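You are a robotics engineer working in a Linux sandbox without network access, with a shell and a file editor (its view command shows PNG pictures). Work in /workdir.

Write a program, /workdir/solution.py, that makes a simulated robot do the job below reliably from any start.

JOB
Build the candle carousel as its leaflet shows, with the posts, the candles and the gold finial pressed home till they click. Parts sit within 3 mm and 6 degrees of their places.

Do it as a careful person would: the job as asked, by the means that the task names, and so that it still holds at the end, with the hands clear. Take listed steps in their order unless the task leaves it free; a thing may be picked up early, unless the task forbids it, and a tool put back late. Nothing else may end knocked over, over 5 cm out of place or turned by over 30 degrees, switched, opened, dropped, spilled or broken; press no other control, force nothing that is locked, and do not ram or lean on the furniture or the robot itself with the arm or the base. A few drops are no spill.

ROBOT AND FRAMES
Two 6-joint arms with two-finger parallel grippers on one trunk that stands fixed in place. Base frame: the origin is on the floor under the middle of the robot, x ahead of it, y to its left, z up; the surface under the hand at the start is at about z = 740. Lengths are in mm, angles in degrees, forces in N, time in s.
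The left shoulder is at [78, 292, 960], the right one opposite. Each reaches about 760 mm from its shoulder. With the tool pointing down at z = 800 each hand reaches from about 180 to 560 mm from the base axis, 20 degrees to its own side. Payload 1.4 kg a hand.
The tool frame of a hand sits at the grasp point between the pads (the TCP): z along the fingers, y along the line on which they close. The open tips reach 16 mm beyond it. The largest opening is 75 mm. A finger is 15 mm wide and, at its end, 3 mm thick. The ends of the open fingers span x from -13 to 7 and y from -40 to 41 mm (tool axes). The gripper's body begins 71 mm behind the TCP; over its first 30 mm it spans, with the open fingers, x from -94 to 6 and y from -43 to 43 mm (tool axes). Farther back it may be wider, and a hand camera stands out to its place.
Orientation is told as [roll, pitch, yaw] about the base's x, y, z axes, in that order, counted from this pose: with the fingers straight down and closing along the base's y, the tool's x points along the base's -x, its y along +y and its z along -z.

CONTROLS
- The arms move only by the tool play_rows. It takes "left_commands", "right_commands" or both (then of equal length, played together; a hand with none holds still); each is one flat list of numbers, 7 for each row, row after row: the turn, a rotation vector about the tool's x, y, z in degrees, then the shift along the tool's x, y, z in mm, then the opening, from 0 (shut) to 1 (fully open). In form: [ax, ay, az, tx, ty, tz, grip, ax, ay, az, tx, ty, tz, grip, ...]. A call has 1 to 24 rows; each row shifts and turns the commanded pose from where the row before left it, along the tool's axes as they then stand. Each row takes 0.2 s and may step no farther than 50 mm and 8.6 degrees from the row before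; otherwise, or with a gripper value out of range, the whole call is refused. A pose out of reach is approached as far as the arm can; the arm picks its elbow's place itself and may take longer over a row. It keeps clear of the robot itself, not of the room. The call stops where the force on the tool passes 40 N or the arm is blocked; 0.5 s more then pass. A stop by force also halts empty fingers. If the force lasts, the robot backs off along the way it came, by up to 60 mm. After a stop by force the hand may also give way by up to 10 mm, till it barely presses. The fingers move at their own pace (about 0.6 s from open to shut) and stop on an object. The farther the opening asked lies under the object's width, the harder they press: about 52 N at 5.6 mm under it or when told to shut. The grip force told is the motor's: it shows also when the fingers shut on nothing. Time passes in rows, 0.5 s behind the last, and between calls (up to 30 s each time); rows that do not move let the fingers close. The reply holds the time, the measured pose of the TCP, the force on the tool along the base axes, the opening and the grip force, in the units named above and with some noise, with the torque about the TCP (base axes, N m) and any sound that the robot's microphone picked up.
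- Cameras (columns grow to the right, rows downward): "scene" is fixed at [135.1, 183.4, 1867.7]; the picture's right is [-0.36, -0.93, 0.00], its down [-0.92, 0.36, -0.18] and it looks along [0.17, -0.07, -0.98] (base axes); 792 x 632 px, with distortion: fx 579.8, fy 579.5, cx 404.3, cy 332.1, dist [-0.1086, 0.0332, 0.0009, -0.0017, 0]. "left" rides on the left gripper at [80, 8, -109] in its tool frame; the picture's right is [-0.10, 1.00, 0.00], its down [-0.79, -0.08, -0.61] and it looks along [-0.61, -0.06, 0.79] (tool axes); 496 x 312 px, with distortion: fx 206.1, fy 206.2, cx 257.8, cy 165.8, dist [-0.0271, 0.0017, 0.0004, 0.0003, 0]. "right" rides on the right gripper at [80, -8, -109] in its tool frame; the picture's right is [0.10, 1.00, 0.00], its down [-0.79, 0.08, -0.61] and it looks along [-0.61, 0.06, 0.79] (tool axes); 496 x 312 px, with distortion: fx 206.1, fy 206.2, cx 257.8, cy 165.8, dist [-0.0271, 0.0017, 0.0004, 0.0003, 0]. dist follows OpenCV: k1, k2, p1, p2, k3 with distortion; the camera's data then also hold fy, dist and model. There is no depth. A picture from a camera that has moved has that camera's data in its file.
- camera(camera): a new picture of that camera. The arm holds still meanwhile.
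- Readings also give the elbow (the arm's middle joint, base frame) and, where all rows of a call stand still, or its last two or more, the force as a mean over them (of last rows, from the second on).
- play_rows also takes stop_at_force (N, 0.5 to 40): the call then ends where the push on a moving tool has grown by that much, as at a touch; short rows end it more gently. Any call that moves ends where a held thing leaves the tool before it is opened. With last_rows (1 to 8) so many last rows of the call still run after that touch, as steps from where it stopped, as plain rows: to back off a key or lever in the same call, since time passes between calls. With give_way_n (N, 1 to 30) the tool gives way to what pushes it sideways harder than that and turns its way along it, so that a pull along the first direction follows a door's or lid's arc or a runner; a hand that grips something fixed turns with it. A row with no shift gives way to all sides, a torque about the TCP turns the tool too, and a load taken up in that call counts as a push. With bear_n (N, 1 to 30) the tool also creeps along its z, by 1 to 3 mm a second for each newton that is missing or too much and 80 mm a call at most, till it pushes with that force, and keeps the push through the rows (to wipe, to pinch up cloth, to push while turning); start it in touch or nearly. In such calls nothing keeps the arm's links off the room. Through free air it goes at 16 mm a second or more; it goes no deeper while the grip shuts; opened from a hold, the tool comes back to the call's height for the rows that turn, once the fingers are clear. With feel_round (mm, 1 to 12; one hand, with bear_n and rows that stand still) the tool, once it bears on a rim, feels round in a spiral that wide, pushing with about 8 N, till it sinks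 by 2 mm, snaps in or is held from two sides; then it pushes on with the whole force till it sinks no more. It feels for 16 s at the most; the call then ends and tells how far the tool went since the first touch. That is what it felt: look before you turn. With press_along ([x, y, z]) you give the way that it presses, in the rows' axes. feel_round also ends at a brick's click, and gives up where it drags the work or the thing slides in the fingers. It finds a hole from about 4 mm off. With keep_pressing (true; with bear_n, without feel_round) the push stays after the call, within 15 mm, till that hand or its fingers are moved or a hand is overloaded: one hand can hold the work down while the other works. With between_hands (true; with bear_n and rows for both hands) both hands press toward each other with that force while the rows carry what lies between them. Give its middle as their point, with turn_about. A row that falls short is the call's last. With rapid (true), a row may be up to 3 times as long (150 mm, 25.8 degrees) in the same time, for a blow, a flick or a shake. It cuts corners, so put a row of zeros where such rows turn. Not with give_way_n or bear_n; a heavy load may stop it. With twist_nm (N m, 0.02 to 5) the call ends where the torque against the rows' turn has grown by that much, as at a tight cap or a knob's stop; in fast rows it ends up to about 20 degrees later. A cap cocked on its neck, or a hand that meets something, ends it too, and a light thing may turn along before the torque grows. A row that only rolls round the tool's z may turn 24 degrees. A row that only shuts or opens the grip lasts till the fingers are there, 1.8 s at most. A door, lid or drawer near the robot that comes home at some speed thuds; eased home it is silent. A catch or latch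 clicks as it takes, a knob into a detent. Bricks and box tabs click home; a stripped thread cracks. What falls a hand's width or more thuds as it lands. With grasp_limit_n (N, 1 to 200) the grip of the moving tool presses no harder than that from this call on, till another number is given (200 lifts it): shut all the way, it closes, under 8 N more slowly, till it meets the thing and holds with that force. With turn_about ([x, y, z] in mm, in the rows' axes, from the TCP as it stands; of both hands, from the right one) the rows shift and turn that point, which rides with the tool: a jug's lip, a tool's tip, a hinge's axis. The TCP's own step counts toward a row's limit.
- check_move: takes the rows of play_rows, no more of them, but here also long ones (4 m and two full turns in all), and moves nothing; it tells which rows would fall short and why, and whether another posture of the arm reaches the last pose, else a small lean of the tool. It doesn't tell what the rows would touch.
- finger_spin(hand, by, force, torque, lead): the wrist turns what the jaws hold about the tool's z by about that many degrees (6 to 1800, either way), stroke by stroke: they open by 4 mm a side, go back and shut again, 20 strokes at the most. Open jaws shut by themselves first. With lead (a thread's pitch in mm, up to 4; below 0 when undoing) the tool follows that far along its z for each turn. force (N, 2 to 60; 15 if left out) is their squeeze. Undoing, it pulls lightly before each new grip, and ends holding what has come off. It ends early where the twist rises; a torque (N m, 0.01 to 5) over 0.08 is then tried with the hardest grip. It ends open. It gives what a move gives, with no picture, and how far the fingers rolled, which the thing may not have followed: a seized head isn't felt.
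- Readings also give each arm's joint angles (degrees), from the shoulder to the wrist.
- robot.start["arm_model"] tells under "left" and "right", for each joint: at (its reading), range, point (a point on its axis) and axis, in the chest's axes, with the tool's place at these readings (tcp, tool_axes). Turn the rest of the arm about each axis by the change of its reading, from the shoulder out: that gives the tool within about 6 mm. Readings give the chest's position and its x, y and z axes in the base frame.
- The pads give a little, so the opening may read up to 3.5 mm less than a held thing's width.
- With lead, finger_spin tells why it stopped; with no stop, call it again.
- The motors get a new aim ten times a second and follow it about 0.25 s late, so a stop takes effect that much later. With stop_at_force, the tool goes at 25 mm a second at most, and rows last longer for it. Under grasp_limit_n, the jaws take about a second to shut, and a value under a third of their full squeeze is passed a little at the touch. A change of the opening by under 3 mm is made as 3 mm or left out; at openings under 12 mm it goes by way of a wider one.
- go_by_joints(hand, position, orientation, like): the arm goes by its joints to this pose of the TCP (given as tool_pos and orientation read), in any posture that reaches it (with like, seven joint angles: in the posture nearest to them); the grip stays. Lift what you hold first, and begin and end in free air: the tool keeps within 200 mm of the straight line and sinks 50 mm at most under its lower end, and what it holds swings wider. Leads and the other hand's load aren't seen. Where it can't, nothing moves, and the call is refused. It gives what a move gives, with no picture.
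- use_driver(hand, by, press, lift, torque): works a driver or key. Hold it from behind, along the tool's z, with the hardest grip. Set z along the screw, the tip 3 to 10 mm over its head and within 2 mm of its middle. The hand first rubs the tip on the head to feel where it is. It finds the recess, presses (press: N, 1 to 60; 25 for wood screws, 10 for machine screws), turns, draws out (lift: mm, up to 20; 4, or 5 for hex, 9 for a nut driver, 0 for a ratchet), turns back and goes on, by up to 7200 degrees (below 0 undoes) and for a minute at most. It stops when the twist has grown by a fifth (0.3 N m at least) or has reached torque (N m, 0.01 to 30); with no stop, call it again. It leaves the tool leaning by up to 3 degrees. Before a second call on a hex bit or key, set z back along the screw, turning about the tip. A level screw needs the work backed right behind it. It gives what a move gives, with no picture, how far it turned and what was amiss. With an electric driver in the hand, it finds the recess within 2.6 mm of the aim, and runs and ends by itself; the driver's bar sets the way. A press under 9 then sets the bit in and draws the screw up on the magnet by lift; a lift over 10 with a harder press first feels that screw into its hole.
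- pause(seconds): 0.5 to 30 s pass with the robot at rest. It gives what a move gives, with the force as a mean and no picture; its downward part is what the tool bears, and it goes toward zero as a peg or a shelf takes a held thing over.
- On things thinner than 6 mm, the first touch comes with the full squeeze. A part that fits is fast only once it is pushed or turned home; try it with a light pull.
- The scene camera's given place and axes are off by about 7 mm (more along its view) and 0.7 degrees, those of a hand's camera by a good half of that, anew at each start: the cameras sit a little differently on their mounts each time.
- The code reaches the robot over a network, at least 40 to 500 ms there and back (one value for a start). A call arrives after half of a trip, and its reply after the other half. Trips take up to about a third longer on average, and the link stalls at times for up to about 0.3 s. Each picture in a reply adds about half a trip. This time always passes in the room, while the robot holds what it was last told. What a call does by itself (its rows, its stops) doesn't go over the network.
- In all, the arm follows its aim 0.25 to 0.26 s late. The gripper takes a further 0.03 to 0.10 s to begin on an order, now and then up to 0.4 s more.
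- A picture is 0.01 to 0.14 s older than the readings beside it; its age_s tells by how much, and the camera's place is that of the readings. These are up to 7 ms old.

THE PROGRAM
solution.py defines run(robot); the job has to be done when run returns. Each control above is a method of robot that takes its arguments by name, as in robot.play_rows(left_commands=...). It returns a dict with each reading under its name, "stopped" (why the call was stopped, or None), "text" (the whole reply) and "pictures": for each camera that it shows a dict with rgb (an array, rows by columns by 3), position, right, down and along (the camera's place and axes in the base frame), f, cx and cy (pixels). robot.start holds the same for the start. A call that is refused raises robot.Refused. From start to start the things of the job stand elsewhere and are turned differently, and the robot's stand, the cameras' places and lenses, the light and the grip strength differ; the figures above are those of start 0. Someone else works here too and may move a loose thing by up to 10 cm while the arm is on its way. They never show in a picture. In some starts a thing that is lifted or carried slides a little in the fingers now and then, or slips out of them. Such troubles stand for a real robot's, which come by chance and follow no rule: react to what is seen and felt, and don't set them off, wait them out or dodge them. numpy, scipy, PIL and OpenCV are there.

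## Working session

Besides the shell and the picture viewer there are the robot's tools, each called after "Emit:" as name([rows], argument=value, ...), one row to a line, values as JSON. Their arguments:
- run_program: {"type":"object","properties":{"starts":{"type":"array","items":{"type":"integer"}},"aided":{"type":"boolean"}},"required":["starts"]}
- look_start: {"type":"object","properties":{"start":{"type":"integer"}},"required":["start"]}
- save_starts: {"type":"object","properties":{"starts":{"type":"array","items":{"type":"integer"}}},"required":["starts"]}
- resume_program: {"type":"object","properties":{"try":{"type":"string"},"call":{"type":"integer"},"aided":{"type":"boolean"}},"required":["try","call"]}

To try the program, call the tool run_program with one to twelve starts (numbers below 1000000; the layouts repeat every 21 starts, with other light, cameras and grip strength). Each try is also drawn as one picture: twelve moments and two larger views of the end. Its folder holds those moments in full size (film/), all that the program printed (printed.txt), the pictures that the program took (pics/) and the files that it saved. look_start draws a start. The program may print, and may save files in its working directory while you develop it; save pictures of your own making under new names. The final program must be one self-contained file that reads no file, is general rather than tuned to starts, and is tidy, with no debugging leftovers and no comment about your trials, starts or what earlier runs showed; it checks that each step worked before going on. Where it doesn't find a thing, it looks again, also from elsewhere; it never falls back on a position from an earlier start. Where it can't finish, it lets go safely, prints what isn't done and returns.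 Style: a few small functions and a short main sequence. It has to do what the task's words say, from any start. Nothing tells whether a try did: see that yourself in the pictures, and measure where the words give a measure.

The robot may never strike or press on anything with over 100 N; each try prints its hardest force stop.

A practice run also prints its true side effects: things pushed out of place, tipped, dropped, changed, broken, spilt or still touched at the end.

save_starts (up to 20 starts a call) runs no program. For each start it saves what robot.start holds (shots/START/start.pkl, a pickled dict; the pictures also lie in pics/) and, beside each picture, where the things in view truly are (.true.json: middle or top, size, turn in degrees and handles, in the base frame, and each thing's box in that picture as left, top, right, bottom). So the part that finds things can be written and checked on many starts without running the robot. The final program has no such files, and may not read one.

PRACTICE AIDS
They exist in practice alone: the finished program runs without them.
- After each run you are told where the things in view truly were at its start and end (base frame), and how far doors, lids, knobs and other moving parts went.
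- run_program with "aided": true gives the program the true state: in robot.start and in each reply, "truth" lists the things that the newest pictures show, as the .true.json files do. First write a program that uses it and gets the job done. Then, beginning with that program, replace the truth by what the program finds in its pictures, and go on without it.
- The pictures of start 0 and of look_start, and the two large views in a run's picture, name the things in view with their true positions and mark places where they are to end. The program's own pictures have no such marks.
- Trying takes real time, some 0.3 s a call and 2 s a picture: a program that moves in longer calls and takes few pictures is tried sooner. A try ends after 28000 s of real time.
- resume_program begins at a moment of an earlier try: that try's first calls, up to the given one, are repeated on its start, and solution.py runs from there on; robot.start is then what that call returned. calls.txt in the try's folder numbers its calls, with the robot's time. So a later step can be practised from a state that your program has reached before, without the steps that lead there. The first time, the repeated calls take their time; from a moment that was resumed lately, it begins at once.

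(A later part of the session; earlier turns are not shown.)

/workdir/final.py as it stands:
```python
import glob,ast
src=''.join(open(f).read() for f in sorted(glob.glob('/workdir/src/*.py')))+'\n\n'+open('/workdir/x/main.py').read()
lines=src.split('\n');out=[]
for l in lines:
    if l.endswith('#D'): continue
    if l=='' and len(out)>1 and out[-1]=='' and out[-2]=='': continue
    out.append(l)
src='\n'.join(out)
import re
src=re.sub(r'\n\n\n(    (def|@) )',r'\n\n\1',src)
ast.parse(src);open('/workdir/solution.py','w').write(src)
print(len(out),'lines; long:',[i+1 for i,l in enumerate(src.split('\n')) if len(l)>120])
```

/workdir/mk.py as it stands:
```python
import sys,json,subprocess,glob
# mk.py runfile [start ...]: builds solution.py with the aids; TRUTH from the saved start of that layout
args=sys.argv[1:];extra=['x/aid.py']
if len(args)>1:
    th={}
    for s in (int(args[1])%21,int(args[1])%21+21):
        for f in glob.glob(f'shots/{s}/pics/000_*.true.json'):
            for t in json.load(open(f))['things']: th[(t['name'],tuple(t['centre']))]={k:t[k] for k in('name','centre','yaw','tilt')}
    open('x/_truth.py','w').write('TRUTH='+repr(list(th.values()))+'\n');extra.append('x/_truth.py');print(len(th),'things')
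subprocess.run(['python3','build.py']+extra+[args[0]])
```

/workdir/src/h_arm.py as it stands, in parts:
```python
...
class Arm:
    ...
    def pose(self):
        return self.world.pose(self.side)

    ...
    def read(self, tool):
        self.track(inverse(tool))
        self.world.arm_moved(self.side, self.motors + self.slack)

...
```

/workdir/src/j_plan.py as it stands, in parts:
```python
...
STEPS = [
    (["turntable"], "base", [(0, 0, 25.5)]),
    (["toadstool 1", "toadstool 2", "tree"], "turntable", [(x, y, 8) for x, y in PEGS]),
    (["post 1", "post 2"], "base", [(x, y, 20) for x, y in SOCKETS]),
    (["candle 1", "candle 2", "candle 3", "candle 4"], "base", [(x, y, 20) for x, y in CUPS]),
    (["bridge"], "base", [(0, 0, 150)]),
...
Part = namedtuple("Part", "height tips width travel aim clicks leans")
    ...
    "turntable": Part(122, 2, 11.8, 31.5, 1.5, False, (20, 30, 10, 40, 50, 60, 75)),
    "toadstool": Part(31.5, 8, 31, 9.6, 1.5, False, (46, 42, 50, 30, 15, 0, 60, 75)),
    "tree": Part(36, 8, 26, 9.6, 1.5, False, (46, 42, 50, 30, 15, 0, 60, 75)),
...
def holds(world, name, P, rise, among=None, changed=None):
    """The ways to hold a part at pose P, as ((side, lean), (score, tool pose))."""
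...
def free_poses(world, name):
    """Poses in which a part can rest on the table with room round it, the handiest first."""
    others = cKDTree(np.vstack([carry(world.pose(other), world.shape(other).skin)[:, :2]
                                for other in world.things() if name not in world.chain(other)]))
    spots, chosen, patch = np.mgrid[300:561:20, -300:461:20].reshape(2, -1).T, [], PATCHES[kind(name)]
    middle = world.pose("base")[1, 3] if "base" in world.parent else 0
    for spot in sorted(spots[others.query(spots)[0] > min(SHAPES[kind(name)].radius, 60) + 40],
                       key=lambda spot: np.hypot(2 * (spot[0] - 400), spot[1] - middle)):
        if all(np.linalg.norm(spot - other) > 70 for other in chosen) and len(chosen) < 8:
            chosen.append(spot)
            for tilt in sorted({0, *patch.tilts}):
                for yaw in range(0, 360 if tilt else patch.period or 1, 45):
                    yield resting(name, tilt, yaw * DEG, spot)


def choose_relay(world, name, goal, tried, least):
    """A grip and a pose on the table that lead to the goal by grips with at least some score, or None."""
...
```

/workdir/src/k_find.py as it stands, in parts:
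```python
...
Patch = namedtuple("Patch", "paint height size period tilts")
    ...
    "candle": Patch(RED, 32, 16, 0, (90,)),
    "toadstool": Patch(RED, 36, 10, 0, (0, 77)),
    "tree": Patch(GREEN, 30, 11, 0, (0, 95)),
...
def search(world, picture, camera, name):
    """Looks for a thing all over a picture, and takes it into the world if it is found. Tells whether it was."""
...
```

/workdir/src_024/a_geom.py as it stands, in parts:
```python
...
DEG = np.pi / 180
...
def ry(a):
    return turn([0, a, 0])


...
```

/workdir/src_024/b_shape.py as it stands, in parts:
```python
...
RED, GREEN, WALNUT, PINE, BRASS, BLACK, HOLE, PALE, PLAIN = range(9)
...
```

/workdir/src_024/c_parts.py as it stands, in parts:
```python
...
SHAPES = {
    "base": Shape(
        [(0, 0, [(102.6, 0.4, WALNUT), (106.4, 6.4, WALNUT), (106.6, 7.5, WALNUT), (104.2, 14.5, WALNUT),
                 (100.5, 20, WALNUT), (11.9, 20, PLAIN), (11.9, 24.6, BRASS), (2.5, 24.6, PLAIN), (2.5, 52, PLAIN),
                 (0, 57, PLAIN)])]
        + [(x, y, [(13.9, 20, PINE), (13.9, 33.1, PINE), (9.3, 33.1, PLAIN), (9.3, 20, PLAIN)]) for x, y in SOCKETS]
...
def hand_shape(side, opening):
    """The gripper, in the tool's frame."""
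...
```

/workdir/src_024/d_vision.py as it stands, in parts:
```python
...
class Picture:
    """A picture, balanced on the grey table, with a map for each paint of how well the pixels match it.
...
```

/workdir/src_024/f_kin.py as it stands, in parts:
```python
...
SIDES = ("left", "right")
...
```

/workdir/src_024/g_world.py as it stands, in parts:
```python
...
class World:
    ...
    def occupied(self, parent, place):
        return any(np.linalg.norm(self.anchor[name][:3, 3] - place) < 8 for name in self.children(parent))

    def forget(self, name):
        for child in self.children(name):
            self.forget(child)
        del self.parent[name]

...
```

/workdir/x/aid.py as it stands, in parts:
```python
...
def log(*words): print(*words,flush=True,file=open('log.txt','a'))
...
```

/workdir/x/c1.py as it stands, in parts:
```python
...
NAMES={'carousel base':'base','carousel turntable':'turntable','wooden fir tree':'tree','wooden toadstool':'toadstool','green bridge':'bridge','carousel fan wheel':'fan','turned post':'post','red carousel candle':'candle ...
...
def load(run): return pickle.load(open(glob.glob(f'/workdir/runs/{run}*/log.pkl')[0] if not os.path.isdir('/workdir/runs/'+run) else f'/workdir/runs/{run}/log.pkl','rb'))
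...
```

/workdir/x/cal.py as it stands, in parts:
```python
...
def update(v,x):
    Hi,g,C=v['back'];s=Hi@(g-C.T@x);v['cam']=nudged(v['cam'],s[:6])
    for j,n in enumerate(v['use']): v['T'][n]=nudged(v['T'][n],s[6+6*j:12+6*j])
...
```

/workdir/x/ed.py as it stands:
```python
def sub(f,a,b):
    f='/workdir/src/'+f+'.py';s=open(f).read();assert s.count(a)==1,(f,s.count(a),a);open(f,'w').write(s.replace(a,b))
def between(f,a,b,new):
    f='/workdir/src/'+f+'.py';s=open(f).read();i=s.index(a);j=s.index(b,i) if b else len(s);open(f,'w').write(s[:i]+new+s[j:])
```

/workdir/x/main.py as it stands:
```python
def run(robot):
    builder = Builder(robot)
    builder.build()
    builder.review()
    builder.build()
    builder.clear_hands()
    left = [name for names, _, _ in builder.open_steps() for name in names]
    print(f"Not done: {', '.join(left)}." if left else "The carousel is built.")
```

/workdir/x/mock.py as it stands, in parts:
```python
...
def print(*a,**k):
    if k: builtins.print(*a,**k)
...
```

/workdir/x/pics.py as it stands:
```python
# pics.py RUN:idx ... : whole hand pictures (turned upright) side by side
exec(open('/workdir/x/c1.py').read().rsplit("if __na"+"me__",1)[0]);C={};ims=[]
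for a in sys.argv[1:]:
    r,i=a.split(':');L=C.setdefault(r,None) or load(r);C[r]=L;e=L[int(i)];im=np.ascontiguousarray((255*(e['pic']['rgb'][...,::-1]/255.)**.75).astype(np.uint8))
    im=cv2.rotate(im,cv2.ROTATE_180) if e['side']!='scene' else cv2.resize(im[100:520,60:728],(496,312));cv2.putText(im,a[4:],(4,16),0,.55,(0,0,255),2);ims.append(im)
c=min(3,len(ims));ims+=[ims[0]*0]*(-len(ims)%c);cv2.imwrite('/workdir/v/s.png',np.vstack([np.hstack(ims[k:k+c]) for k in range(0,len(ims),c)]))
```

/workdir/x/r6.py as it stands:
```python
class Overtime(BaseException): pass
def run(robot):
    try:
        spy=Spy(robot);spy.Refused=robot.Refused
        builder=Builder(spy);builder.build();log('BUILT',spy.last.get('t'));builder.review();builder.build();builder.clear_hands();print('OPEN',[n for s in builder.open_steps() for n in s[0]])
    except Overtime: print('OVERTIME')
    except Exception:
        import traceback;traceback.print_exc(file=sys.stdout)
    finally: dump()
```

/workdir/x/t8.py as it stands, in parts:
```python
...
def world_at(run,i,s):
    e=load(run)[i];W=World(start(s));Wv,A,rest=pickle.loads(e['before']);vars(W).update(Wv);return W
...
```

```bash
cd /workdir && python3 x/pics.py 024_start215:122 024_start215:134 024_start215:135 024_start212:32 024_start212:33 024_start212:37; python3 x/c1.py 024_start215 finial 120 135 | cut -c1-150; python3 x/c1.py 024_start212 toadstool 31 38 | cut -c1-170; cat x/c1.py | head -30
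```

```text
120 fini [ 5.6  1.1 -0.2] [310.0, 192.0, 751.0] y-108 t84
121 fini [ 1.9 -5.6 -0.1] [310.0, 192.0, 751.0] y-108 t84
122 fini [ 0.2 -7.1  0.1] [310.0, 192.0, 751.0] y-108 t84
123 fini [ 2.5 -4.9  0.1] [310.0, 192.0, 751.0] y-108 t84
124 fini [5.5 1.8 0.1] [310.0, 192.0, 751.0] y-108 t84
125 fini [5.6 1.8 0.1] [310.0, 192.0, 751.0] y-108 t84
126 fini [ 6.1  1.5 -0.2] [310.0, 192.0, 751.0] y-108 t84
127 fini [ 1.4 -6.2 -0.3] [310.0, 192.0, 751.0] y-108 t84
128 fini [-0.7 -7.7 -0.2] [310.0, 192.0, 751.0] y-108 t84
129 fini [ 0.4 -6.2 -0.2] [310.0, 192.0, 751.0] y-108 t84
130 fini [ 5.5  2.  -0.2] [310.0, 192.0, 751.0] y-108 t84
131 fini [ 5.5  2.  -0.2] [310.0, 192.0, 751.0] y-108 t84
132 fini [ 6.5  1.5 -0.2] [310.0, 192.0, 751.0] y-108 t84
133 fini [ 1.  -6.6 -0.2] [310.0, 192.0, 751.0] y-108 t84
134 fini [-0.7 -7.9 -0.3] [310.0, 192.0, 751.0] y-108 t84
135 fini [ 3.6 -6.  -6.3] [314.0, 179.0, 782.0] y-169 t87
31 
32 
33 
34 
35 
36 
37 
38 
# c1.py RUN name first last : believed minus true place of things in the logged looks, in the frame of the viewing direction
exec(open('/workdir/x/dev.py').read())
NAMES={'carousel base':'base','carousel turntable':'turntable','wooden fir tree':'tree','wooden toadstool':'toadstool','green bridge':'bridge','carousel fan wheel':'fan','turned post':'post','red carousel candle':'candle','gold finial':'finial','drilled storage block':'block'}
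MID=dict(base=28.3,turntable=89.3,tree=31.5,toadstool=23.3,bridge=6.8,fan=12,post=73,candle=33,finial=17,block=11.4)
def load(run): return pickle.load(open(glob.glob(f'/workdir/runs/{run}*/log.pkl')[0] if not os.path.isdir('/workdir/runs/'+run) else f'/workdir/runs/{run}/log.pkl','rb'))
def true_of(e,n):
    p=carry(e['poses'][n],[0,0,MID[kind(n)]]);T=e['truth'];T=T['things'] if isinstance(T,dict) else T
    c=[t for t in T or () if NAMES.get(t['name'])==kind(n)]
    if not c: return None,None
    t=min(c,key=lambda t:np.linalg.norm(t['centre']-p));return p-t['centre'],t
if __name__=='__main__':
    L=load(sys.argv[1]);names=[a.replace('_',' ') for a in sys.argv[2].split(',')]
    for i in range(int(sys.argv[3]),int(sys.argv[4])+1):
        e=L[i];a=e['cam'][:3,2];R=rz(np.arctan2(a[1],a[0]));out=[]
        for n in names:
            if n in e['poses']:
                d,t=true_of(e,n)
                if t: out.append(f"{n[:4]} {np.round(d@R,1)} {t['centre']} y{t['yaw']:.0f} t{t.get('tilt',0):.0f}")
        print(i,' | '.join(out))
```

View /workdir/v/s.png

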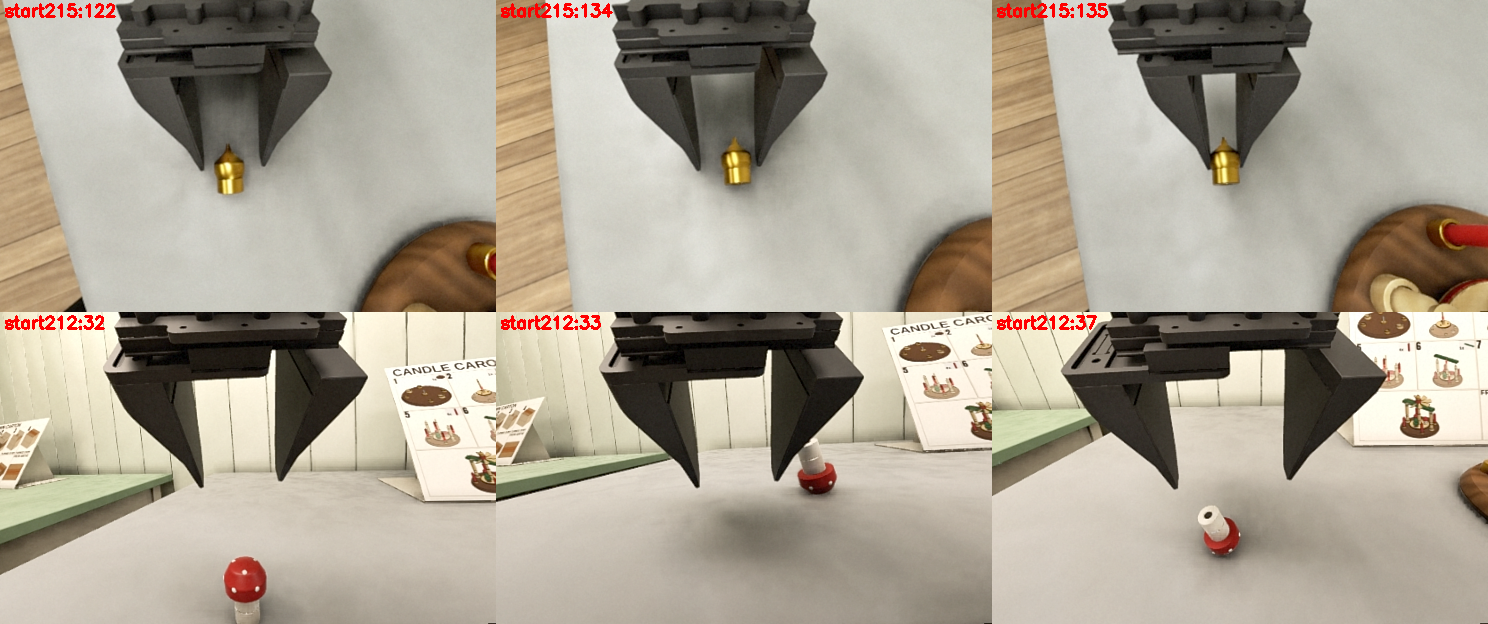

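```bash
cd /workdir && python3 x/c1.py 024_start212 toadstool_2 32 37 | cut -c1-170; python3 - <<'E'
exec(open('/workdir/x/c1.py').read().rsplit("if __na"+"me__",1)[0])
from collections import Counter
c=Counter()
for r in sorted(glob.glob('/workdir/runs/02[0-4]_*')):
    try: L=pickle.load(open(r+'/log.pkl','rb'))
    except Exception: continue
    seen=set()
    for e in L:
        if any(p in SIDES and 'camera' not in n for n,p in e['parents'].items()): continue
        for t in e['truth'] or ():
            k=NAMES.get(t['name'])
            if k and t.get('tilt',0)>8: seen.add((k,int(round(t['tilt']/3)*3),int(t['centre'][2]//5*5)))
    c.update(seen)
print(sorted(c.items()))
# stable rests from the shapes
for k in ('toadstool','tree','finial','fan','bridge','turntable','candle','post'):
    S=SHAPES[k];print(k,[(t,round(-(S.extent@ry(t*DEG)[2]).min()+(ry(t*DEG)@[0,0,dict(toadstool=29,tree=24,finial=14,fan=10,bridge=7,turntable=22,candle=33,post=66)[k]])[2],1)) for t in range(60,181,8)])
E
```

```text
32 toad [-0.8  2.1  0.2] [385.0, 447.0, 763.0] y-74 t0
33 toad [-30.2  65.7   1.2] [432.0, 395.0, 762.0] y156 t160
34 toad [ 4.9 -3.3 -8.1] [432.0, 395.0, 762.0] y156 t160
35 toad [ 8.2 -2.  -8.4] [432.0, 395.0, 762.0] y156 t160
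36 toad [ 8.4 -1.9 -8.3] [432.0, 395.0, 762.0] y156 t160
37 toad [ 8.2  0.1 -8.6] [432.0, 395.0, 762.0] y156 t160
[(('finial', 84, 750), 50), (('post', 84, 775), 1), (('post', 90, 745), 1), (('toadstool', 12, 805), 1), (('toadstool', 75, 750), 1), (('toadstool', 78, 750), 1), (('toadstool', 87, 755), 1), (('toadstool', 159, 760), 1)]
toadstool [(60, np.float64(22.2)), (68, np.float64(19.1)), (76, np.float64(15.7)), (84, np.float64(15.2)), (92, np.float64(15.2)), (100, np.float64(15.9)), (108, np.float64(16.3)), (116, np.float64(16.3)), (124, np.float64(16.7)), (132, np.float64(17.2)), (140, np.float64(17.4)), (148, np.float64(17.3)), (156, np.float64(16.8)), (164, np.float64(16.5)), (172, np.float64(16.9)), (180, np.float64(17.1))]
tree [(60, np.float64(22.2)), (68, np.float64(19.9)), (76, np.float64(17.3)), (84, np.float64(16.2)), (92, np.float64(15.2)), (100, np.float64(15.5)), (108, np.float64(17.2)), (116, np.float64(18.6)), (124, np.float64(22.0)), (132, np.float64(26.0)), (140, np.float64(29.5)), (148, np.float64(32.4)), (156, np.float64(34.7)), (164, np.float64(36.4)), (172, np.float64(37.3)), (180, np.float64(37.5))]
finial [(60, np.float64(15.2)), (68, np.float64(13.9)), (76, np.float64(12.5)), (84, np.float64(10.7)), (92, np.float64(11.0)), (100, np.float64(11.6)), (108, np.float64(12.1)), (116, np.float64(12.4)), (124, np.float64(12.5)), (132, np.float64(13.9)), (140, np.float64(15.7)), (148, np.float64(17.2)), (156, np.float64(18.4)), (164, np.float64(19.2)), (172, np.float64(19.6)), (180, np.float64(19.7))]
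fan [(60, np.float64(65.1)), (68, np.float64(68.2)), (76, np.float64(70.0)), (84, np.float64(70.5)), (92, np.float64(70.0)), (100, np.float64(69.4)), (108, np.float64(67.5)), (116, np.float64(64.3)), (124, np.float64(59.8)), (132, np.float64(54.2)), (140, np.float64(47.5)), (148, np.float64(39.8)), (156, np.float64(31.4)), (164, np.float64(22.4)), (172, np.float64(15.6)), (180, np.float64(13.7))]
bridge [(60, np.float64(86.5)), (68, np.float64(91.5)), (76, np.float64(94.7)), (84, np.float64(96.1)), (92, np.float64(96.0)), (100, np.float64(95.5)), (108, np.float64(93.2)), (116, np.float64(89.0)), (124, np.float64(83.1)), (132, np.float64(75.6)), (140, np.float64(66.6)), (148, np.float64(56.3)), (156, np.float64(44.9)), (164, np.float64(32.7)), (172, np.float64(19.8)), (180, np.float64(6.6))]
turntable [(60, np.float64(56.9)), (68, np.float64(57.4)), (76, np.float64(56.7)), (84, np.float64(55.0)), (92, np.float64(52.5)), (100, np.float64(49.7)), (108, np.float64(51.2)), (116, np.float64(71.0)), (124, np.float64(89.5)), (132, np.float64(106.3)), (140, np.float64(121.1)), (148, np.float64(133.8)), (156, np.float64(143.8)), (164, np.float64(151.0)), (172, np.float64(155.3)), (180, np.float64(156.6))]
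candle [(60, np.float64(22.1)), (68, np.float64(18.5)), (76, np.float64(14.5)), (84, np.float64(10.3)), (92, np.float64(8.0)), (100, np.float64(12.2)), (108, np.float64(16.1)), (116, np.float64(19.7)), (124, np.float64(23.0)), (132, np.float64(26.5)), (140, np.float64(30.1)), (148, np.float64(33.1)), (156, np.float64(35.5)), (164, np.float64(37.1)), (172, np.float64(38.1)), (180, np.float64(38.3))]
post [(60, np.float64(40.8)), (68, np.float64(33.0)), (76, np.float64(24.7)), (84, np.float64(15.8)), (92, np.float64(11.2)), (100, np.float64(19.9)), (108, np.float64(28.2)), (116, np.float64(38.1)), (124, np.float64(47.4)), (132, np.float64(55.8)), (140, np.float64(63.2)), (148, np.float64(69.4)), (156, np.float64(74.3)), (164, np.float64(77.7)), (172, np.float64(79.6)), (180, np.float64(80.0))]
```

```bash
cd /workdir && python3 - <<'E'
exec(open('x/ed.py').read())
sub('k_find','Patch(RED, 36, 10, 0, (0, 77))','Patch(RED, 36, 10, 0, (0, 77, 160))')
sub('j_plan','Part(31.5, 8, 31, 9.6, 1.5, False, (46, 42, 50, 30, 15, 0, 60, 75))','Part(31.5, 8, 31, 9.6, 1.5, False, (46, 42, 50, 30, 15, 0, 60, 75, 115, 125))')
sub('j_plan','sorted({0, *patch.tilts})','sorted({0, *patch.tilts[:2]})')
E
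cat > x/t25.py <<'E'
exec(open('/workdir/x/t8.py').read().split("if __name__=='__main__':\n    W=")[0])
from collections import Counter
log=print
L=load('024_start212')
for i in (34,35,37):
    W=world_at('024_start212',i,2);e=L[i];W.hands={s:hand_shape(s,round(e['opening'][s])) for s in SIDES}
    if 'toadstool 2' in W.parent: W.forget('toadstool 2')
    t=time.time();search(W,Picture(e['pic'],list(e['tints'])),e['side']+' camera','toadstool 2');print(W.pose('toadstool 2')[:3,2],time.time()-t)
goal=W.pose('turntable')@pose([s for s in STEPS[1][2] if not W.occupied('turntable',s)][0])
print({k:round(v[0]) for k,v in holds(W,'toadstool 2',W.pose('toadstool 2'),35)});r=choose_relay(W,'toadstool 2',goal,Counter(),0);print(r and (r[0][:3],r[1][:3,2:]))
E
python3 x/t25.py
```

```text
   search toadstool 2 0.67 None [431.33 396.91 762.6 ]
[ 0.21 -0.27 -0.94] 1.324343204498291
   search toadstool 2 0.67 None [430.6  397.06 762.26]
[ 0.2  -0.29 -0.93] 1.2828686237335205
   search toadstool 2 0.82 None [430.71 396.18 761.75]
[ 0.22 -0.26 -0.94] 1.3508143424987793
{('left', 125): 67}
((np.float64(92.95264966195109), 'left', 125), array([[  0.69, 375.2 ],
       [  0.69, 335.2 ],
       [  0.22, 748.8 ]]))
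```

```bash
cd /workdir && python3 final.py && python3 x/lint.py; python3 mk.py x/r6.py && rm -rf src_027 && cp -r src src_027
```

```text
2231 lines; long: [1046]
unused top []
attrs never read set()
196 functions; longest [(47, 'search'), (37, 'route'), (36, 'fit_outline'), (30, 'borders'), (27, 'cast'), (25, '__init__'), (24, 'spin_turntable'), (24, '__init__')]
```

Emit:
run_program(starts=[218,206,214,215,212,205,25,19,21,26,59,62], aided=true)

```text
start 218: the program ran to its end; ended at 966 s after 424 calls; force stops 0; side effects: none; picture: runs/027_start218/film.png
truly, at the start (base frame, mm): carousel base middle [499.0, 221.0, 768.0], turned -82.0 degrees; carousel turntable middle [538.0, 420.0, 829.0], turned 12.0 degrees; wooden fir tree middle [420.0, 427.0, 771.0], turned 120.0 degrees; wooden toadstool middle [344.0, 188.0, 763.0], turned 28.0 degrees; wooden toadstool middle [431.0, 526.0, 763.0], turned 151.0 degrees; green bridge middle [307.0, 52.0, 747.0], turned 0.0 degrees; carousel fan wheel middle [315.0, -88.0, 752.0], turned -121.0 degrees; turned post middle [546.0, -44.0, 818.0], turned -105.0 degrees; turned post middle [531.0, -102.0, 818.0], turned -105.0 degrees; red carousel candle middle [504.0, 30.0, 778.0], turned -105.0 degrees; red carousel candle middle [488.0, -28.0, 778.0], turned -105.0 degrees; red carousel candle middle [473.0, -86.0, 778.0], turned -105.0 degrees; red carousel candle middle [562.0, 14.0, 778.0], turned -105.0 degrees; gold finial middle [278.0, 382.0, 751.0], turned 92.0 degrees; drilled storage block middle [517.0, -36.0, 751.0], turned -105.0 degrees; carousel leaflet middle [762.0, 277.0, 873.0], turned -94.0 degrees
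truly, at the end (base frame, mm): carousel base middle [494.0, 223.0, 768.0], turned -68.0 degrees; carousel turntable middle [494.0, 223.0, 855.0], turned 141.0 degrees; wooden fir tree middle [462.0, 228.0, 805.0], turned 92.0 degrees; wooden toadstool middle [515.0, 248.0, 797.0], turned 180.0 degrees; wooden toadstool middle [506.0, 192.0, 797.0], turned -106.0 degrees; green bridge middle [495.0, 222.0, 897.0], turned 112.0 degrees; carousel fan wheel middle [494.0, 223.0, 923.0], turned -78.0 degrees; turned post middle [524.0, 151.0, 833.0], turned -75.0 degrees; turned post middle [464.0, 295.0, 833.0], turned -65.0 degrees; red carousel candle middle [573.0, 193.0, 793.0], turned -47.0 degrees; red carousel candle middle [529.0, 300.0, 793.0], turned -146.0 degrees; red carousel candle middle [459.0, 145.0, 793.0], turned -76.0 degrees; red carousel candle middle [414.0, 253.0, 793.0], turned -67.0 degrees; gold finial middle [494.0, 223.0, 953.0], turned 176.0 degrees
OPEN []

start 206: the program ran to its end; ended at 1120 s after 529 calls; force stops 0; side effects: none; picture: runs/027_start206/film.png
truly, at the start (base frame, mm): carousel base middle [560.0, -60.0, 768.0], turned 89.0 degrees; carousel turntable middle [599.0, 223.0, 829.0], turned 95.0 degrees; wooden fir tree middle [532.0, 101.0, 771.0], turned -19.0 degrees; wooden toadstool middle [397.0, -155.0, 763.0], turned 120.0 degrees; wooden toadstool middle [451.0, 101.0, 763.0], turned -71.0 degrees; green bridge middle [381.0, 8.0, 747.0], turned 101.0 degrees; carousel fan wheel middle [394.0, -314.0, 752.0], turned 132.0 degrees; turned post middle [599.0, -321.0, 818.0], turned -89.0 degrees; turned post middle [600.0, -381.0, 818.0], turned -89.0 degrees; red carousel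 candle middle [539.0, -262.0, 778.0], turned -89.0 degrees; red carousel candle middle [539.0, -322.0, 778.0], turned -89.0 degrees; red carousel candle middle [540.0, -382.0, 778.0], turned -89.0 degrees; red carousel candle middle [599.0, -261.0, 778.0], turned -89.0 degrees; gold finial middle [451.0, 197.0, 751.0], turned -118.0 degrees; drilled storage block middle [569.0, -322.0, 751.0], turned -89.0 degrees
truly, at the end (base frame, mm): carousel base middle [543.0, -92.0, 768.0], turned 45.0 degrees; carousel turntable middle [543.0, -92.0, 855.0], turned -71.0 degrees; wooden toadstool middle [549.0, -59.0, 797.0], turned -5.0 degrees; wooden toadstool middle [512.0, -102.0, 797.0], turned -4.0 degrees; green bridge middle [543.0, -91.0, 897.0], turned 45.0 degrees; carousel fan wheel middle [543.0, -92.0, 923.0], turned 180.0 degrees; turned post middle [487.0, -147.0, 833.0], turned -99.0 degrees; turned post middle [598.0, -37.0, 833.0], turned -98.0 degrees; red carousel candle middle [540.0, -7.0, 793.0], turned -61.0 degrees; red carousel candle middle [458.0, -89.0, 793.0], turned -69.0 degrees; red carousel candle middle [628.0, -95.0, 793.0], turned -39.0 degrees; red carousel candle middle [545.0, -177.0, 793.0], turned -50.0 degrees; gold finial middle [543.0, -92.0, 953.0], turned 141.0 degrees
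the toadstool 1 is not where it was
OPEN []

start 214: the program ran to its end; ended at 937 s after 480 calls; force stops 0; side effects: none; picture: runs/027_start214/film.png
truly, at the start (base frame, mm): carousel base middle [494.0, 31.0, 768.0], turned 92.0 degrees; carousel turntable middle [520.0, 276.0, 829.0], turned 113.0 degrees; wooden fir tree middle [386.0, 446.0, 771.0], turned -102.0 degrees; wooden toadstool middle [264.0, 272.0, 763.0], turned -86.0 degrees; wooden toadstool middle [383.0, 285.0, 763.0], turned -166.0 degrees; green bridge middle [324.0, 111.0, 747.0], turned 101.0 degrees; carousel fan wheel middle [321.0, -298.0, 752.0], turned -132.0 degrees; turned post middle [557.0, -189.0, 818.0], turned -96.0 degrees; turned post middle [551.0, -249.0, 818.0], turned -96.0 degrees; red carousel candle middle [503.0, -124.0, 778.0], turned -96.0 degrees; red carousel candle middle [497.0, -183.0, 778.0], turned -96.0 degrees; red carousel candle middle [491.0, -243.0, 778.0], turned -96.0 degrees; red carousel candle middle [563.0, -130.0, 778.0], turned -96.0 degrees; gold finial middle [248.0, 364.0, 751.0], turned -29.0 degrees; drilled storage block middle [527.0, -186.0, 751.0], turned -96.0 degrees
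truly, at the end (base frame, mm): carousel base middle [494.0, 31.0, 768.0], turned 92.0 degrees; carousel turntable middle [494.0, 31.0, 855.0], turned -127.0 degrees; wooden fir tree middle [468.0, 51.0, 805.0], turned -153.0 degrees; wooden toadstool middle [524.0, 44.0, 797.0], turned 34.0 degrees; wooden toadstool middle [490.0, -2.0, 797.0], turned -56.0 degrees; green bridge middle [495.0, 31.0, 897.0], turned 92.0 degrees; carousel fan wheel middle [494.0, 31.0, 923.0], turned -97.0 degrees; turned post middle [491.0, 109.0, 833.0], turned -75.0 degrees; turned post middle [497.0, -47.0, 833.0], turned -76.0 degrees; red carousel candle middle [554.0, 92.0, 793.0], turned -156.0 degrees; red carousel candle middle [558.0, -24.0, 793.0], turned -75.0 degrees; red carousel candle middle [434.0, -29.0, 793.0], turned -44.0 degrees; red carousel candle middle [430.0, 87.0, 793.0], turned -85.0 degrees; gold finial middle [494.0, 31.0, 953.0], turned -113.0 degrees
the turntable is not where it was
OPEN []

start 215: the program ran to its end; ended at 1502 s after 707 calls; force stops 2, the hardest at 50 N; side effects: none; picture: runs/027_start215/film.png
truly, at the start (base frame, mm): carousel base middle [457.0, 0.0, 768.0], turned 112.0 degrees; carousel turntable middle [310.0, 332.0, 829.0], turned 39.0 degrees; wooden fir tree middle [250.0, 209.0, 771.0], turned -13.0 degrees; wooden toadstool middle [492.0, 209.0, 763.0], turned -4.0 degrees; wooden toadstool middle [566.0, 231.0, 763.0], turned 109.0 degrees; green bridge middle [227.0, 41.0, 747.0], turned -84.0 degrees; carousel fan wheel middle [318.0, -373.0, 752.0], turned 81.0 degrees; turned post middle [529.0, -256.0, 818.0], turned -87.0 degrees; turned post middle [532.0, -316.0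, 818.0], turned -87.0 degrees; red carousel candle middle [465.0, -200.0, 778.0], turned -87.0 degrees; red carousel candle middle [469.0, -259.0, 778.0], turned -87.0 degrees; red carousel candle middle [472.0, -319.0, 778.0], turned -87.0 degrees; red carousel candle middle [525.0, -196.0, 778.0], turned -87.0 degrees; gold finial middle [310.0, 192.0, 751.0], turned -108.0 degrees; drilled storage block middle [499.0, -258.0, 751.0], turned -87.0 degrees
truly, at the end (base frame, mm): carousel base middle [458.0, -2.0, 768.0], turned 111.0 degrees; carousel turntable middle [457.0, -3.0, 855.0], turned 15.0 degrees; wooden fir tree middle [481.0, 21.0, 805.0], turned -34.0 degrees; wooden toadstool middle [466.0, -35.0, 797.0], turned 27.0 degrees; wooden toadstool middle [425.0, 5.0, 797.0], turned 103.0 degrees; green bridge middle [459.0, -2.0, 897.0], turned -69.0 degrees; carousel fan wheel middle [457.0, -2.0, 923.0], turned 108.0 degrees; turned post middle [430.0, 71.0, 833.0], turned -59.0 degrees; turned post middle [485.0, -75.0, 833.0], turned -37.0 degrees; red carousel candle middle [495.0, 74.0, 793.0], turned -123.0 degrees; red carousel candle middle [379.0, 30.0, 793.0], turned -27.0 degrees; red carousel candle middle [420.0, -78.0, 793.0], turned -96.0 degrees; gold finial middle [457.0, -3.0, 953.0], turned -171.0 degrees
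the tree did not go into its seat
the fingers did not close on the bridge
the fingers did not close on the bridge
the finial is not where it was
the finial is not where it was
OVERTIME

start 212: the program ran to its end; ended at 847 s after 417 calls; force stops 0; side effects: none; picture: runs/027_start212/film.png
truly, at the start (base frame, mm): carousel base middle [489.0, 36.0, 768.0], turned -93.0 degrees; carousel turntable middle [562.0, 237.0, 829.0], turned -68.0 degrees; wooden fir tree middle [382.0, 192.0, 771.0], turned -48.0 degrees; wooden toadstool middle [385.0, 447.0, 763.0], turned -74.0 degrees; wooden toadstool middle [597.0, 373.0, 763.0], turned 144.0 degrees; green bridge middle [306.0, 27.0, 747.0], turned 107.0 degrees; carousel fan wheel middle [372.0, -201.0, 752.0], turned -33.0 degrees; turned post middle [596.0, -223.0, 818.0], turned -82.0 degrees; turned post middle [605.0, -282.0, 818.0], turned -82.0 degrees; red carousel candle middle [528.0, -172.0, 778.0], turned -82.0 degrees; red carousel candle middle [537.0, -232.0, 778.0], turned -82.0 degrees; red carousel candle middle [546.0, -291.0, 778.0], turned -82.0 degrees; red carousel candle middle [588.0, -164.0, 778.0], turned -82.0 degrees; gold finial middle [311.0, 339.0, 751.0], turned 166.0 degrees; drilled storage block middle [567.0, -227.0, 751.0], turned -82.0 degrees
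truly, at the end (base frame, mm): carousel base middle [489.0, 36.0, 768.0], turned -93.0 degrees; carousel turntable middle [489.0, 36.0, 855.0], turned -95.0 degrees; wooden fir tree middle [502.0, 6.0, 805.0], turned -41.0 degrees; wooden toadstool middle [508.0, 63.0, 797.0], turned 164.0 degrees; wooden toadstool middle [456.0, 40.0, 797.0], turned 115.0 degrees; green bridge middle [489.0, 35.0, 897.0], turned 87.0 degrees; carousel fan wheel middle [489.0, 37.0, 923.0], turned -7.0 degrees; turned post middle [484.0, -42.0, 833.0], turned -82.0 degrees; turned post middle [493.0, 114.0, 833.0], turned -51.0 degrees; red carousel candle middle [554.0, 90.0, 793.0], turned -121.0 degrees; red carousel candle middle [430.0, 97.0, 793.0], turned -63.0 degrees; red carousel candle middle [424.0, -18.0, 793.0], turned -21.0 degrees; red carousel candle middle [547.0, -25.0, 793.0], turned -82.0 degrees; gold finial middle [489.0, 36.0, 953.0], turned 144.0 degrees
OPEN []

start 205: the program ran to its end; ended at 1178 s after 509 calls; force stops 0; side effects: none; picture: runs/027_start205/film.png
truly, at the start (base frame, mm): carousel base middle [540.0, 27.0, 768.0], turned 96.0 degrees; carousel turntable middle [490.0, 220.0, 829.0], turned 96.0 degrees; wooden fir tree middle [351.0, 268.0, 771.0], turned 29.0 degrees; wooden toadstool middle [556.0, 340.0, 763.0], turned 58.0 degrees; wooden toadstool middle [367.0, 185.0, 763.0], turned -140.0 degrees; green bridge middle [412.0, -222.0, 747.0], turned 87.0 degrees; carousel fan wheel middle [291.0, -260.0, 752.0], turned 76.0 degrees; turned post middle [601.0, -227.0, 818.0], turned -81.0 degrees; turned post middle [611.0, -286.0, 818.0], turned -81.0 degrees; red carousel candle middle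 [533.0, -177.0, 778.0], turned -81.0 degrees; red carousel candle middle [542.0, -236.0, 778.0], turned -81.0 degrees; red carousel candle middle [552.0, -296.0, 778.0], turned -81.0 degrees; red carousel candle middle [592.0, -168.0, 778.0], turned -81.0 degrees; gold finial middle [277.0, 16.0, 751.0], turned 36.0 degrees; drilled storage block middle [572.0, -232.0, 751.0], turned -81.0 degrees
truly, at the end (base frame, mm): carousel base middle [505.0, 30.0, 768.0], turned 112.0 degrees; carousel turntable middle [506.0, 30.0, 855.0], turned -55.0 degrees; wooden fir tree middle [479.0, 11.0, 805.0], turned -5.0 degrees; wooden toadstool middle [535.0, 16.0, 797.0], turned -133.0 degrees; wooden toadstool middle [503.0, 62.0, 797.0], turned 67.0 degrees; green bridge middle [506.0, 29.0, 897.0], turned 112.0 degrees; carousel fan wheel middle [505.0, 30.0, 923.0], turned 106.0 degrees; turned post middle [477.0, 102.0, 833.0], turned -51.0 degrees; turned post middle [534.0, -43.0, 833.0], turned -50.0 degrees; red carousel candle middle [584.0, -2.0, 793.0], turned -130.0 degrees; red carousel candle middle [469.0, -47.0, 793.0], turned -60.0 degrees; red carousel candle middle [427.0, 61.0, 793.0], turned -40.0 degrees; red carousel candle middle [542.0, 106.0, 793.0], turned -141.0 degrees; gold finial middle [506.0, 30.0, 953.0], turned -104.0 degrees
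the finial is not between the fingers
OPEN []

start 25: the program ran to its end; ended at 972 s after 480 calls; force stops 0; side effects: none; picture: runs/027_start25/film.png
truly, at the start (base frame, mm): carousel base middle [494.0, 31.0, 768.0], turned 92.0 degrees; carousel turntable middle [520.0, 276.0, 829.0], turned 113.0 degrees; wooden fir tree middle [386.0, 446.0, 771.0], turned -102.0 degrees; wooden toadstool middle [264.0, 272.0, 763.0], turned -86.0 degrees; wooden toadstool middle [383.0, 285.0, 763.0], turned -166.0 degrees; green bridge middle [324.0, 111.0, 747.0], turned 101.0 degrees; carousel fan wheel middle [321.0, -298.0, 752.0], turned -132.0 degrees; turned post middle [557.0, -189.0, 818.0], turned -96.0 degrees; turned post middle [551.0, -249.0, 818.0], turned -96.0 degrees; red carousel candle middle [503.0, -124.0, 778.0], turned -96.0 degrees; red carousel candle middle [497.0, -183.0, 778.0], turned -96.0 degrees; red carousel candle middle [491.0, -243.0, 778.0], turned -96.0 degrees; red carousel candle middle [563.0, -130.0, 778.0], turned -96.0 degrees; gold finial middle [248.0, 364.0, 751.0], turned -29.0 degrees; drilled storage block middle [527.0, -186.0, 751.0], turned -96.0 degrees; carousel leaflet middle [738.0, -29.0, 873.0], turned -86.0 degrees
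truly, at the end (base frame, mm): carousel base middle [494.0, 32.0, 768.0], turned 92.0 degrees; carousel turntable middle [494.0, 32.0, 855.0], turned -138.0 degrees; wooden fir tree middle [473.0, 56.0, 805.0], turned -164.0 degrees; wooden toadstool middle [526.0, 39.0, 797.0], turned 33.0 degrees; wooden toadstool middle [484.0, 1.0, 797.0], turned -87.0 degrees; green bridge middle [495.0, 32.0, 897.0], turned 92.0 degrees; carousel fan wheel middle [494.0, 31.0, 923.0], turned -110.0 degrees; turned post middle [496.0, -46.0, 833.0], turned -77.0 degrees; turned post middle [492.0, 110.0, 833.0], turned -85.0 degrees; red carousel candle middle [554.0, 91.0, 793.0], turned -156.0 degrees; red carousel candle middle [434.0, -28.0, 793.0], turned -45.0 degrees; red carousel candle middle [558.0, -24.0, 793.0], turned -85.0 degrees; red carousel candle middle [431.0, 88.0, 793.0], turned -65.0 degrees; gold finial middle [494.0, 32.0, 953.0], turned -157.0 degrees
OPEN []

start 19: the program ran to its end; ended at 944 s after 460 calls; force stops 0; side effects: none; picture: runs/027_start19/film.png
truly, at the start (base frame, mm): carousel base middle [453.0, 197.0, 768.0], turned -88.0 degrees; carousel turntable middle [490.0, 395.0, 829.0], turned 31.0 degrees; wooden fir tree middle [297.0, 225.0, 771.0], turned 42.0 degrees; wooden toadstool middle [384.0, 403.0, 763.0], turned 178.0 degrees; wooden toadstool middle [332.0, 467.0, 763.0], turned -172.0 degrees; green bridge middle [225.0, 70.0, 747.0], turned 81.0 degrees; carousel fan wheel middle [380.0, -181.0, 752.0], turned 167.0 degrees; turned post middle [584.0, -51.0, 818.0], turned -95.0 degrees; turned post middle [580.0, -111.0, 818.0], turned -95.0 degrees; red carousel candle middle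 [529.0, 13.0, 778.0], turned -95.0 degrees; red carousel candle middle [525.0, -46.0, 778.0], turned -95.0 degrees; red carousel candle middle [520.0, -106.0, 778.0], turned -95.0 degrees; red carousel candle middle [589.0, 9.0, 778.0], turned -95.0 degrees; gold finial middle [227.0, 534.0, 751.0], turned 1.0 degrees; drilled storage block middle [555.0, -49.0, 751.0], turned -95.0 degrees; carousel leaflet middle [718.0, 297.0, 873.0], turned -89.0 degrees
truly, at the end (base frame, mm): carousel base middle [449.0, 199.0, 768.0], turned -74.0 degrees; carousel turntable middle [449.0, 199.0, 855.0], turned 132.0 degrees; wooden fir tree middle [473.0, 220.0, 805.0], turned 172.0 degrees; wooden toadstool middle [455.0, 167.0, 797.0], turned -107.0 degrees; wooden toadstool middle [418.0, 209.0, 797.0], turned 168.0 degrees; green bridge middle [450.0, 198.0, 897.0], turned -74.0 degrees; carousel fan wheel middle [449.0, 199.0, 923.0], turned -177.0 degrees; turned post middle [428.0, 274.0, 833.0], turned -55.0 degrees; turned post middle [470.0, 124.0, 833.0], turned -65.0 degrees; red carousel candle middle [524.0, 160.0, 793.0], turned -35.0 degrees; red carousel candle middle [493.0, 271.0, 793.0], turned -54.0 degrees; red carousel candle middle [404.0, 126.0, 793.0], turned -35.0 degrees; red carousel candle middle [373.0, 238.0, 793.0], turned -65.0 degrees; gold finial middle [449.0, 199.0, 953.0], turned 177.0 degrees
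OPEN []

start 21: the program ran to its end; ended at 803 s after 418 calls; force stops 0; side effects: none; picture: runs/027_start21/film.png
truly, at the start (base frame, mm): carousel base middle [457.0, 194.0, 768.0], turned -178.0 degrees; carousel turntable middle [489.0, 493.0, 829.0], turned 116.0 degrees; wooden fir tree middle [321.0, 339.0, 771.0], turned 141.0 degrees; wooden toadstool middle [285.0, 429.0, 763.0], turned 177.0 degrees; wooden toadstool middle [362.0, 598.0, 763.0], turned 77.0 degrees; green bridge middle [224.0, 244.0, 747.0], turned -84.0 degrees; carousel fan wheel middle [348.0, -160.0, 752.0], turned -65.0 degrees; turned post middle [565.0, -36.0, 818.0], turned -86.0 degrees; turned post middle [570.0, -96.0, 818.0], turned -86.0 degrees; red carousel candle middle [501.0, 19.0, 778.0], turned -86.0 degrees; red carousel candle middle [505.0, -41.0, 778.0], turned -86.0 degrees; red carousel candle middle [510.0, -101.0, 778.0], turned -86.0 degrees; red carousel candle middle [560.0, 24.0, 778.0], turned -86.0 degrees; gold finial middle [302.0, 144.0, 751.0], turned -91.0 degrees
truly, at the end (base frame, mm): carousel base middle [457.0, 194.0, 768.0], turned -178.0 degrees; carousel turntable middle [457.0, 194.0, 855.0], turned -37.0 degrees; wooden fir tree middle [438.0, 167.0, 805.0], turned -159.0 degrees; wooden toadstool middle [444.0, 224.0, 797.0], turned 1.0 degrees; wooden toadstool middle [490.0, 189.0, 797.0], turned -136.0 degrees; green bridge middle [458.0, 193.0, 897.0], turned 2.0 degrees; carousel fan wheel middle [457.0, 194.0, 923.0], turned -31.0 degrees; turned post middle [535.0, 196.0, 833.0], turned -106.0 degrees; turned post middle [379.0, 191.0, 833.0], turned -45.0 degrees; red carousel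 candle middle [397.0, 254.0, 793.0], turned -72.0 degrees; red carousel candle middle [513.0, 257.0, 793.0], turned -46.0 degrees; red carousel candle middle [401.0, 130.0, 793.0], turned -74.0 degrees; red carousel candle middle [517.0, 133.0, 793.0], turned -55.0 degrees; gold finial middle [457.0, 194.0, 953.0], turned -118.0 degrees
the finial does not show in its seat
OPEN []

start 26: the program ran to its end; ended at 894 s after 449 calls; force stops 0; side effects: none; picture: runs/027_start26/film.png
truly, at the start (base frame, mm): carousel base middle [457.0, 0.0, 768.0], turned 112.0 degrees; carousel turntable middle [310.0, 332.0, 829.0], turned 39.0 degrees; wooden fir tree middle [250.0, 209.0, 771.0], turned -13.0 degrees; wooden toadstool middle [492.0, 209.0, 763.0], turned -4.0 degrees; wooden toadstool middle [566.0, 231.0, 763.0], turned 109.0 degrees; green bridge middle [227.0, 41.0, 747.0], turned -84.0 degrees; carousel fan wheel middle [318.0, -373.0, 752.0], turned 81.0 degrees; turned post middle [529.0, -256.0, 818.0], turned -87.0 degrees; turned post middle [532.0, -316.0, 818.0], turned -87.0 degrees; red carousel candle middle [465.0, -200.0, 778.0], turned -87.0 degrees; red carousel candle middle [469.0, -259.0, 778.0], turned -87.0 degrees; red carousel candle middle [472.0, -319.0, 778.0], turned -87.0 degrees; red carousel candle middle [525.0, -196.0, 778.0], turned -87.0 degrees; gold finial middle [310.0, 192.0, 751.0], turned -108.0 degrees; drilled storage block middle [499.0, -258.0, 751.0], turned -87.0 degrees
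truly, at the end (base frame, mm): carousel base middle [456.0, 0.0, 768.0], turned 112.0 degrees; carousel turntable middle [456.0, 0.0, 855.0], turned -2.0 degrees; wooden fir tree middle [485.0, 15.0, 805.0], turned -34.0 degrees; wooden toadstool middle [455.0, -33.0, 797.0], turned 23.0 degrees; wooden toadstool middle [429.0, 18.0, 797.0], turned 79.0 degrees; green bridge middle [457.0, -1.0, 897.0], turned -68.0 degrees; carousel fan wheel middle [456.0, 0.0, 923.0], turned 107.0 degrees; turned post middle [427.0, 72.0, 833.0], turned -59.0 degrees; turned post middle [485.0, -72.0, 833.0], turned -37.0 degrees; red carousel candle middle [492.0, 77.0, 793.0], turned -117.0 degrees; red carousel candle middle [377.0, 31.0, 793.0], turned -69.0 degrees; red carousel candle middle [420.0, -77.0, 793.0], turned -68.0 degrees; red carousel candle middle [536.0, -31.0, 793.0], turned -67.0 degrees; gold finial middle [456.0, 0.0, 953.0], turned 142.0 degrees
OPEN []

start 59: the program ran to its end; ended at 1002 s after 505 calls; force stops 0; side effects: none; picture: runs/027_start59/film.png
truly, at the start (base frame, mm): carousel base middle [560.0, -60.0, 768.0], turned 89.0 degrees; carousel turntable middle [599.0, 223.0, 829.0], turned 95.0 degrees; wooden fir tree middle [532.0, 101.0, 771.0], turned -19.0 degrees; wooden toadstool middle [397.0, -155.0, 763.0], turned 120.0 degrees; wooden toadstool middle [451.0, 101.0, 763.0], turned -71.0 degrees; green bridge middle [381.0, 8.0, 747.0], turned 101.0 degrees; carousel fan wheel middle [394.0, -314.0, 752.0], turned 132.0 degrees; turned post middle [599.0, -321.0, 818.0], turned -89.0 degrees; turned post middle [600.0, -381.0, 818.0], turned -89.0 degrees; red carousel candle middle [539.0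, -262.0, 778.0], turned -89.0 degrees; red carousel candle middle [539.0, -322.0, 778.0], turned -89.0 degrees; red carousel candle middle [540.0, -382.0, 778.0], turned -89.0 degrees; red carousel candle middle [599.0, -261.0, 778.0], turned -89.0 degrees; gold finial middle [451.0, 197.0, 751.0], turned -118.0 degrees; drilled storage block middle [569.0, -322.0, 751.0], turned -89.0 degrees
truly, at the end (base frame, mm): carousel base middle [542.0, -91.0, 768.0], turned 63.0 degrees; carousel turntable middle [542.0, -90.0, 855.0], turned -62.0 degrees; wooden fir tree middle [514.0, -105.0, 805.0], turned -39.0 degrees; wooden toadstool middle [543.0, -57.0, 797.0], turned 3.0 degrees; green bridge middle [543.0, -90.0, 897.0], turned 63.0 degrees; carousel fan wheel middle [542.0, -90.0, 923.0], turned 179.0 degrees; turned post middle [507.0, -160.0, 833.0], turned -79.0 degrees; turned post middle [577.0, -21.0, 833.0], turned -78.0 degrees; red carousel candle middle [572.0, -170.0, 793.0], turned -100.0 degrees; red carousel candle middle [513.0, -11.0, 793.0], turned -19.0 degrees; red carousel candle middle [461.0, -115.0, 793.0], turned -60.0 degrees; gold finial middle [542.0, -90.0, 953.0], turned 143.0 degrees
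OPEN []

start 62: the program ran to its end; ended at 886 s after 434 calls; force stops 0; side effects: none; picture: runs/027_start62/film.png
truly, at the start (base frame, mm): carousel base middle [462.0, 160.0, 768.0], turned -100.0 degrees; carousel turntable middle [478.0, 396.0, 829.0], turned -161.0 degrees; wooden fir tree middle [339.0, 455.0, 771.0], turned -150.0 degrees; wooden toadstool middle [338.0, 384.0, 763.0], turned -14.0 degrees; wooden toadstool middle [503.0, 532.0, 763.0], turned -152.0 degrees; green bridge middle [279.0, 160.0, 747.0], turned 106.0 degrees; carousel fan wheel middle [294.0, -202.0, 752.0], turned -117.0 degrees; turned post middle [545.0, -104.0, 818.0], turned -93.0 degrees; turned post middle [541.0, -164.0, 818.0], turned -93.0 degrees; red carousel candle middle [488.0, -41.0, 778.0], turned -93.0 degrees; red carousel candle middle [485.0, -101.0, 778.0], turned -93.0 degrees; red carousel candle middle [481.0, -161.0, 778.0], turned -93.0 degrees; red carousel candle middle [548.0, -44.0, 778.0], turned -93.0 degrees; gold finial middle [353.0, -41.0, 751.0], turned 174.0 degrees; drilled storage block middle [515.0, -102.0, 751.0], turned -93.0 degrees
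truly, at the end (base frame, mm): carousel base middle [443.0, 162.0, 768.0], turned -101.0 degrees; carousel turntable middle [443.0, 162.0, 855.0], turned 78.0 degrees; wooden fir tree middle [421.0, 137.0, 805.0], turned 170.0 degrees; wooden toadstool middle [476.0, 155.0, 797.0], turned 127.0 degrees; wooden toadstool middle [432.0, 193.0, 797.0], turned 107.0 degrees; green bridge middle [444.0, 162.0, 897.0], turned 79.0 degrees; carousel fan wheel middle [443.0, 162.0, 923.0], turned -42.0 degrees; turned post middle [457.0, 238.0, 833.0], turned -63.0 degrees; turned post middle [428.0, 85.0, 833.0], turned -83.0 degrees; red carousel candle middle [515.0, 207.0, 793.0], turned -83.0 degrees; red carousel candle middle [493.0, 93.0, 793.0], turned -32.0 degrees; red carousel candle middle [371.0, 116.0, 793.0], turned -52.0 degrees; red carousel candle middle [393.0, 230.0, 793.0], turned -62.0 degrees; gold finial middle [443.0, 162.0, 953.0], turned -123.0 degrees
OPEN []
```

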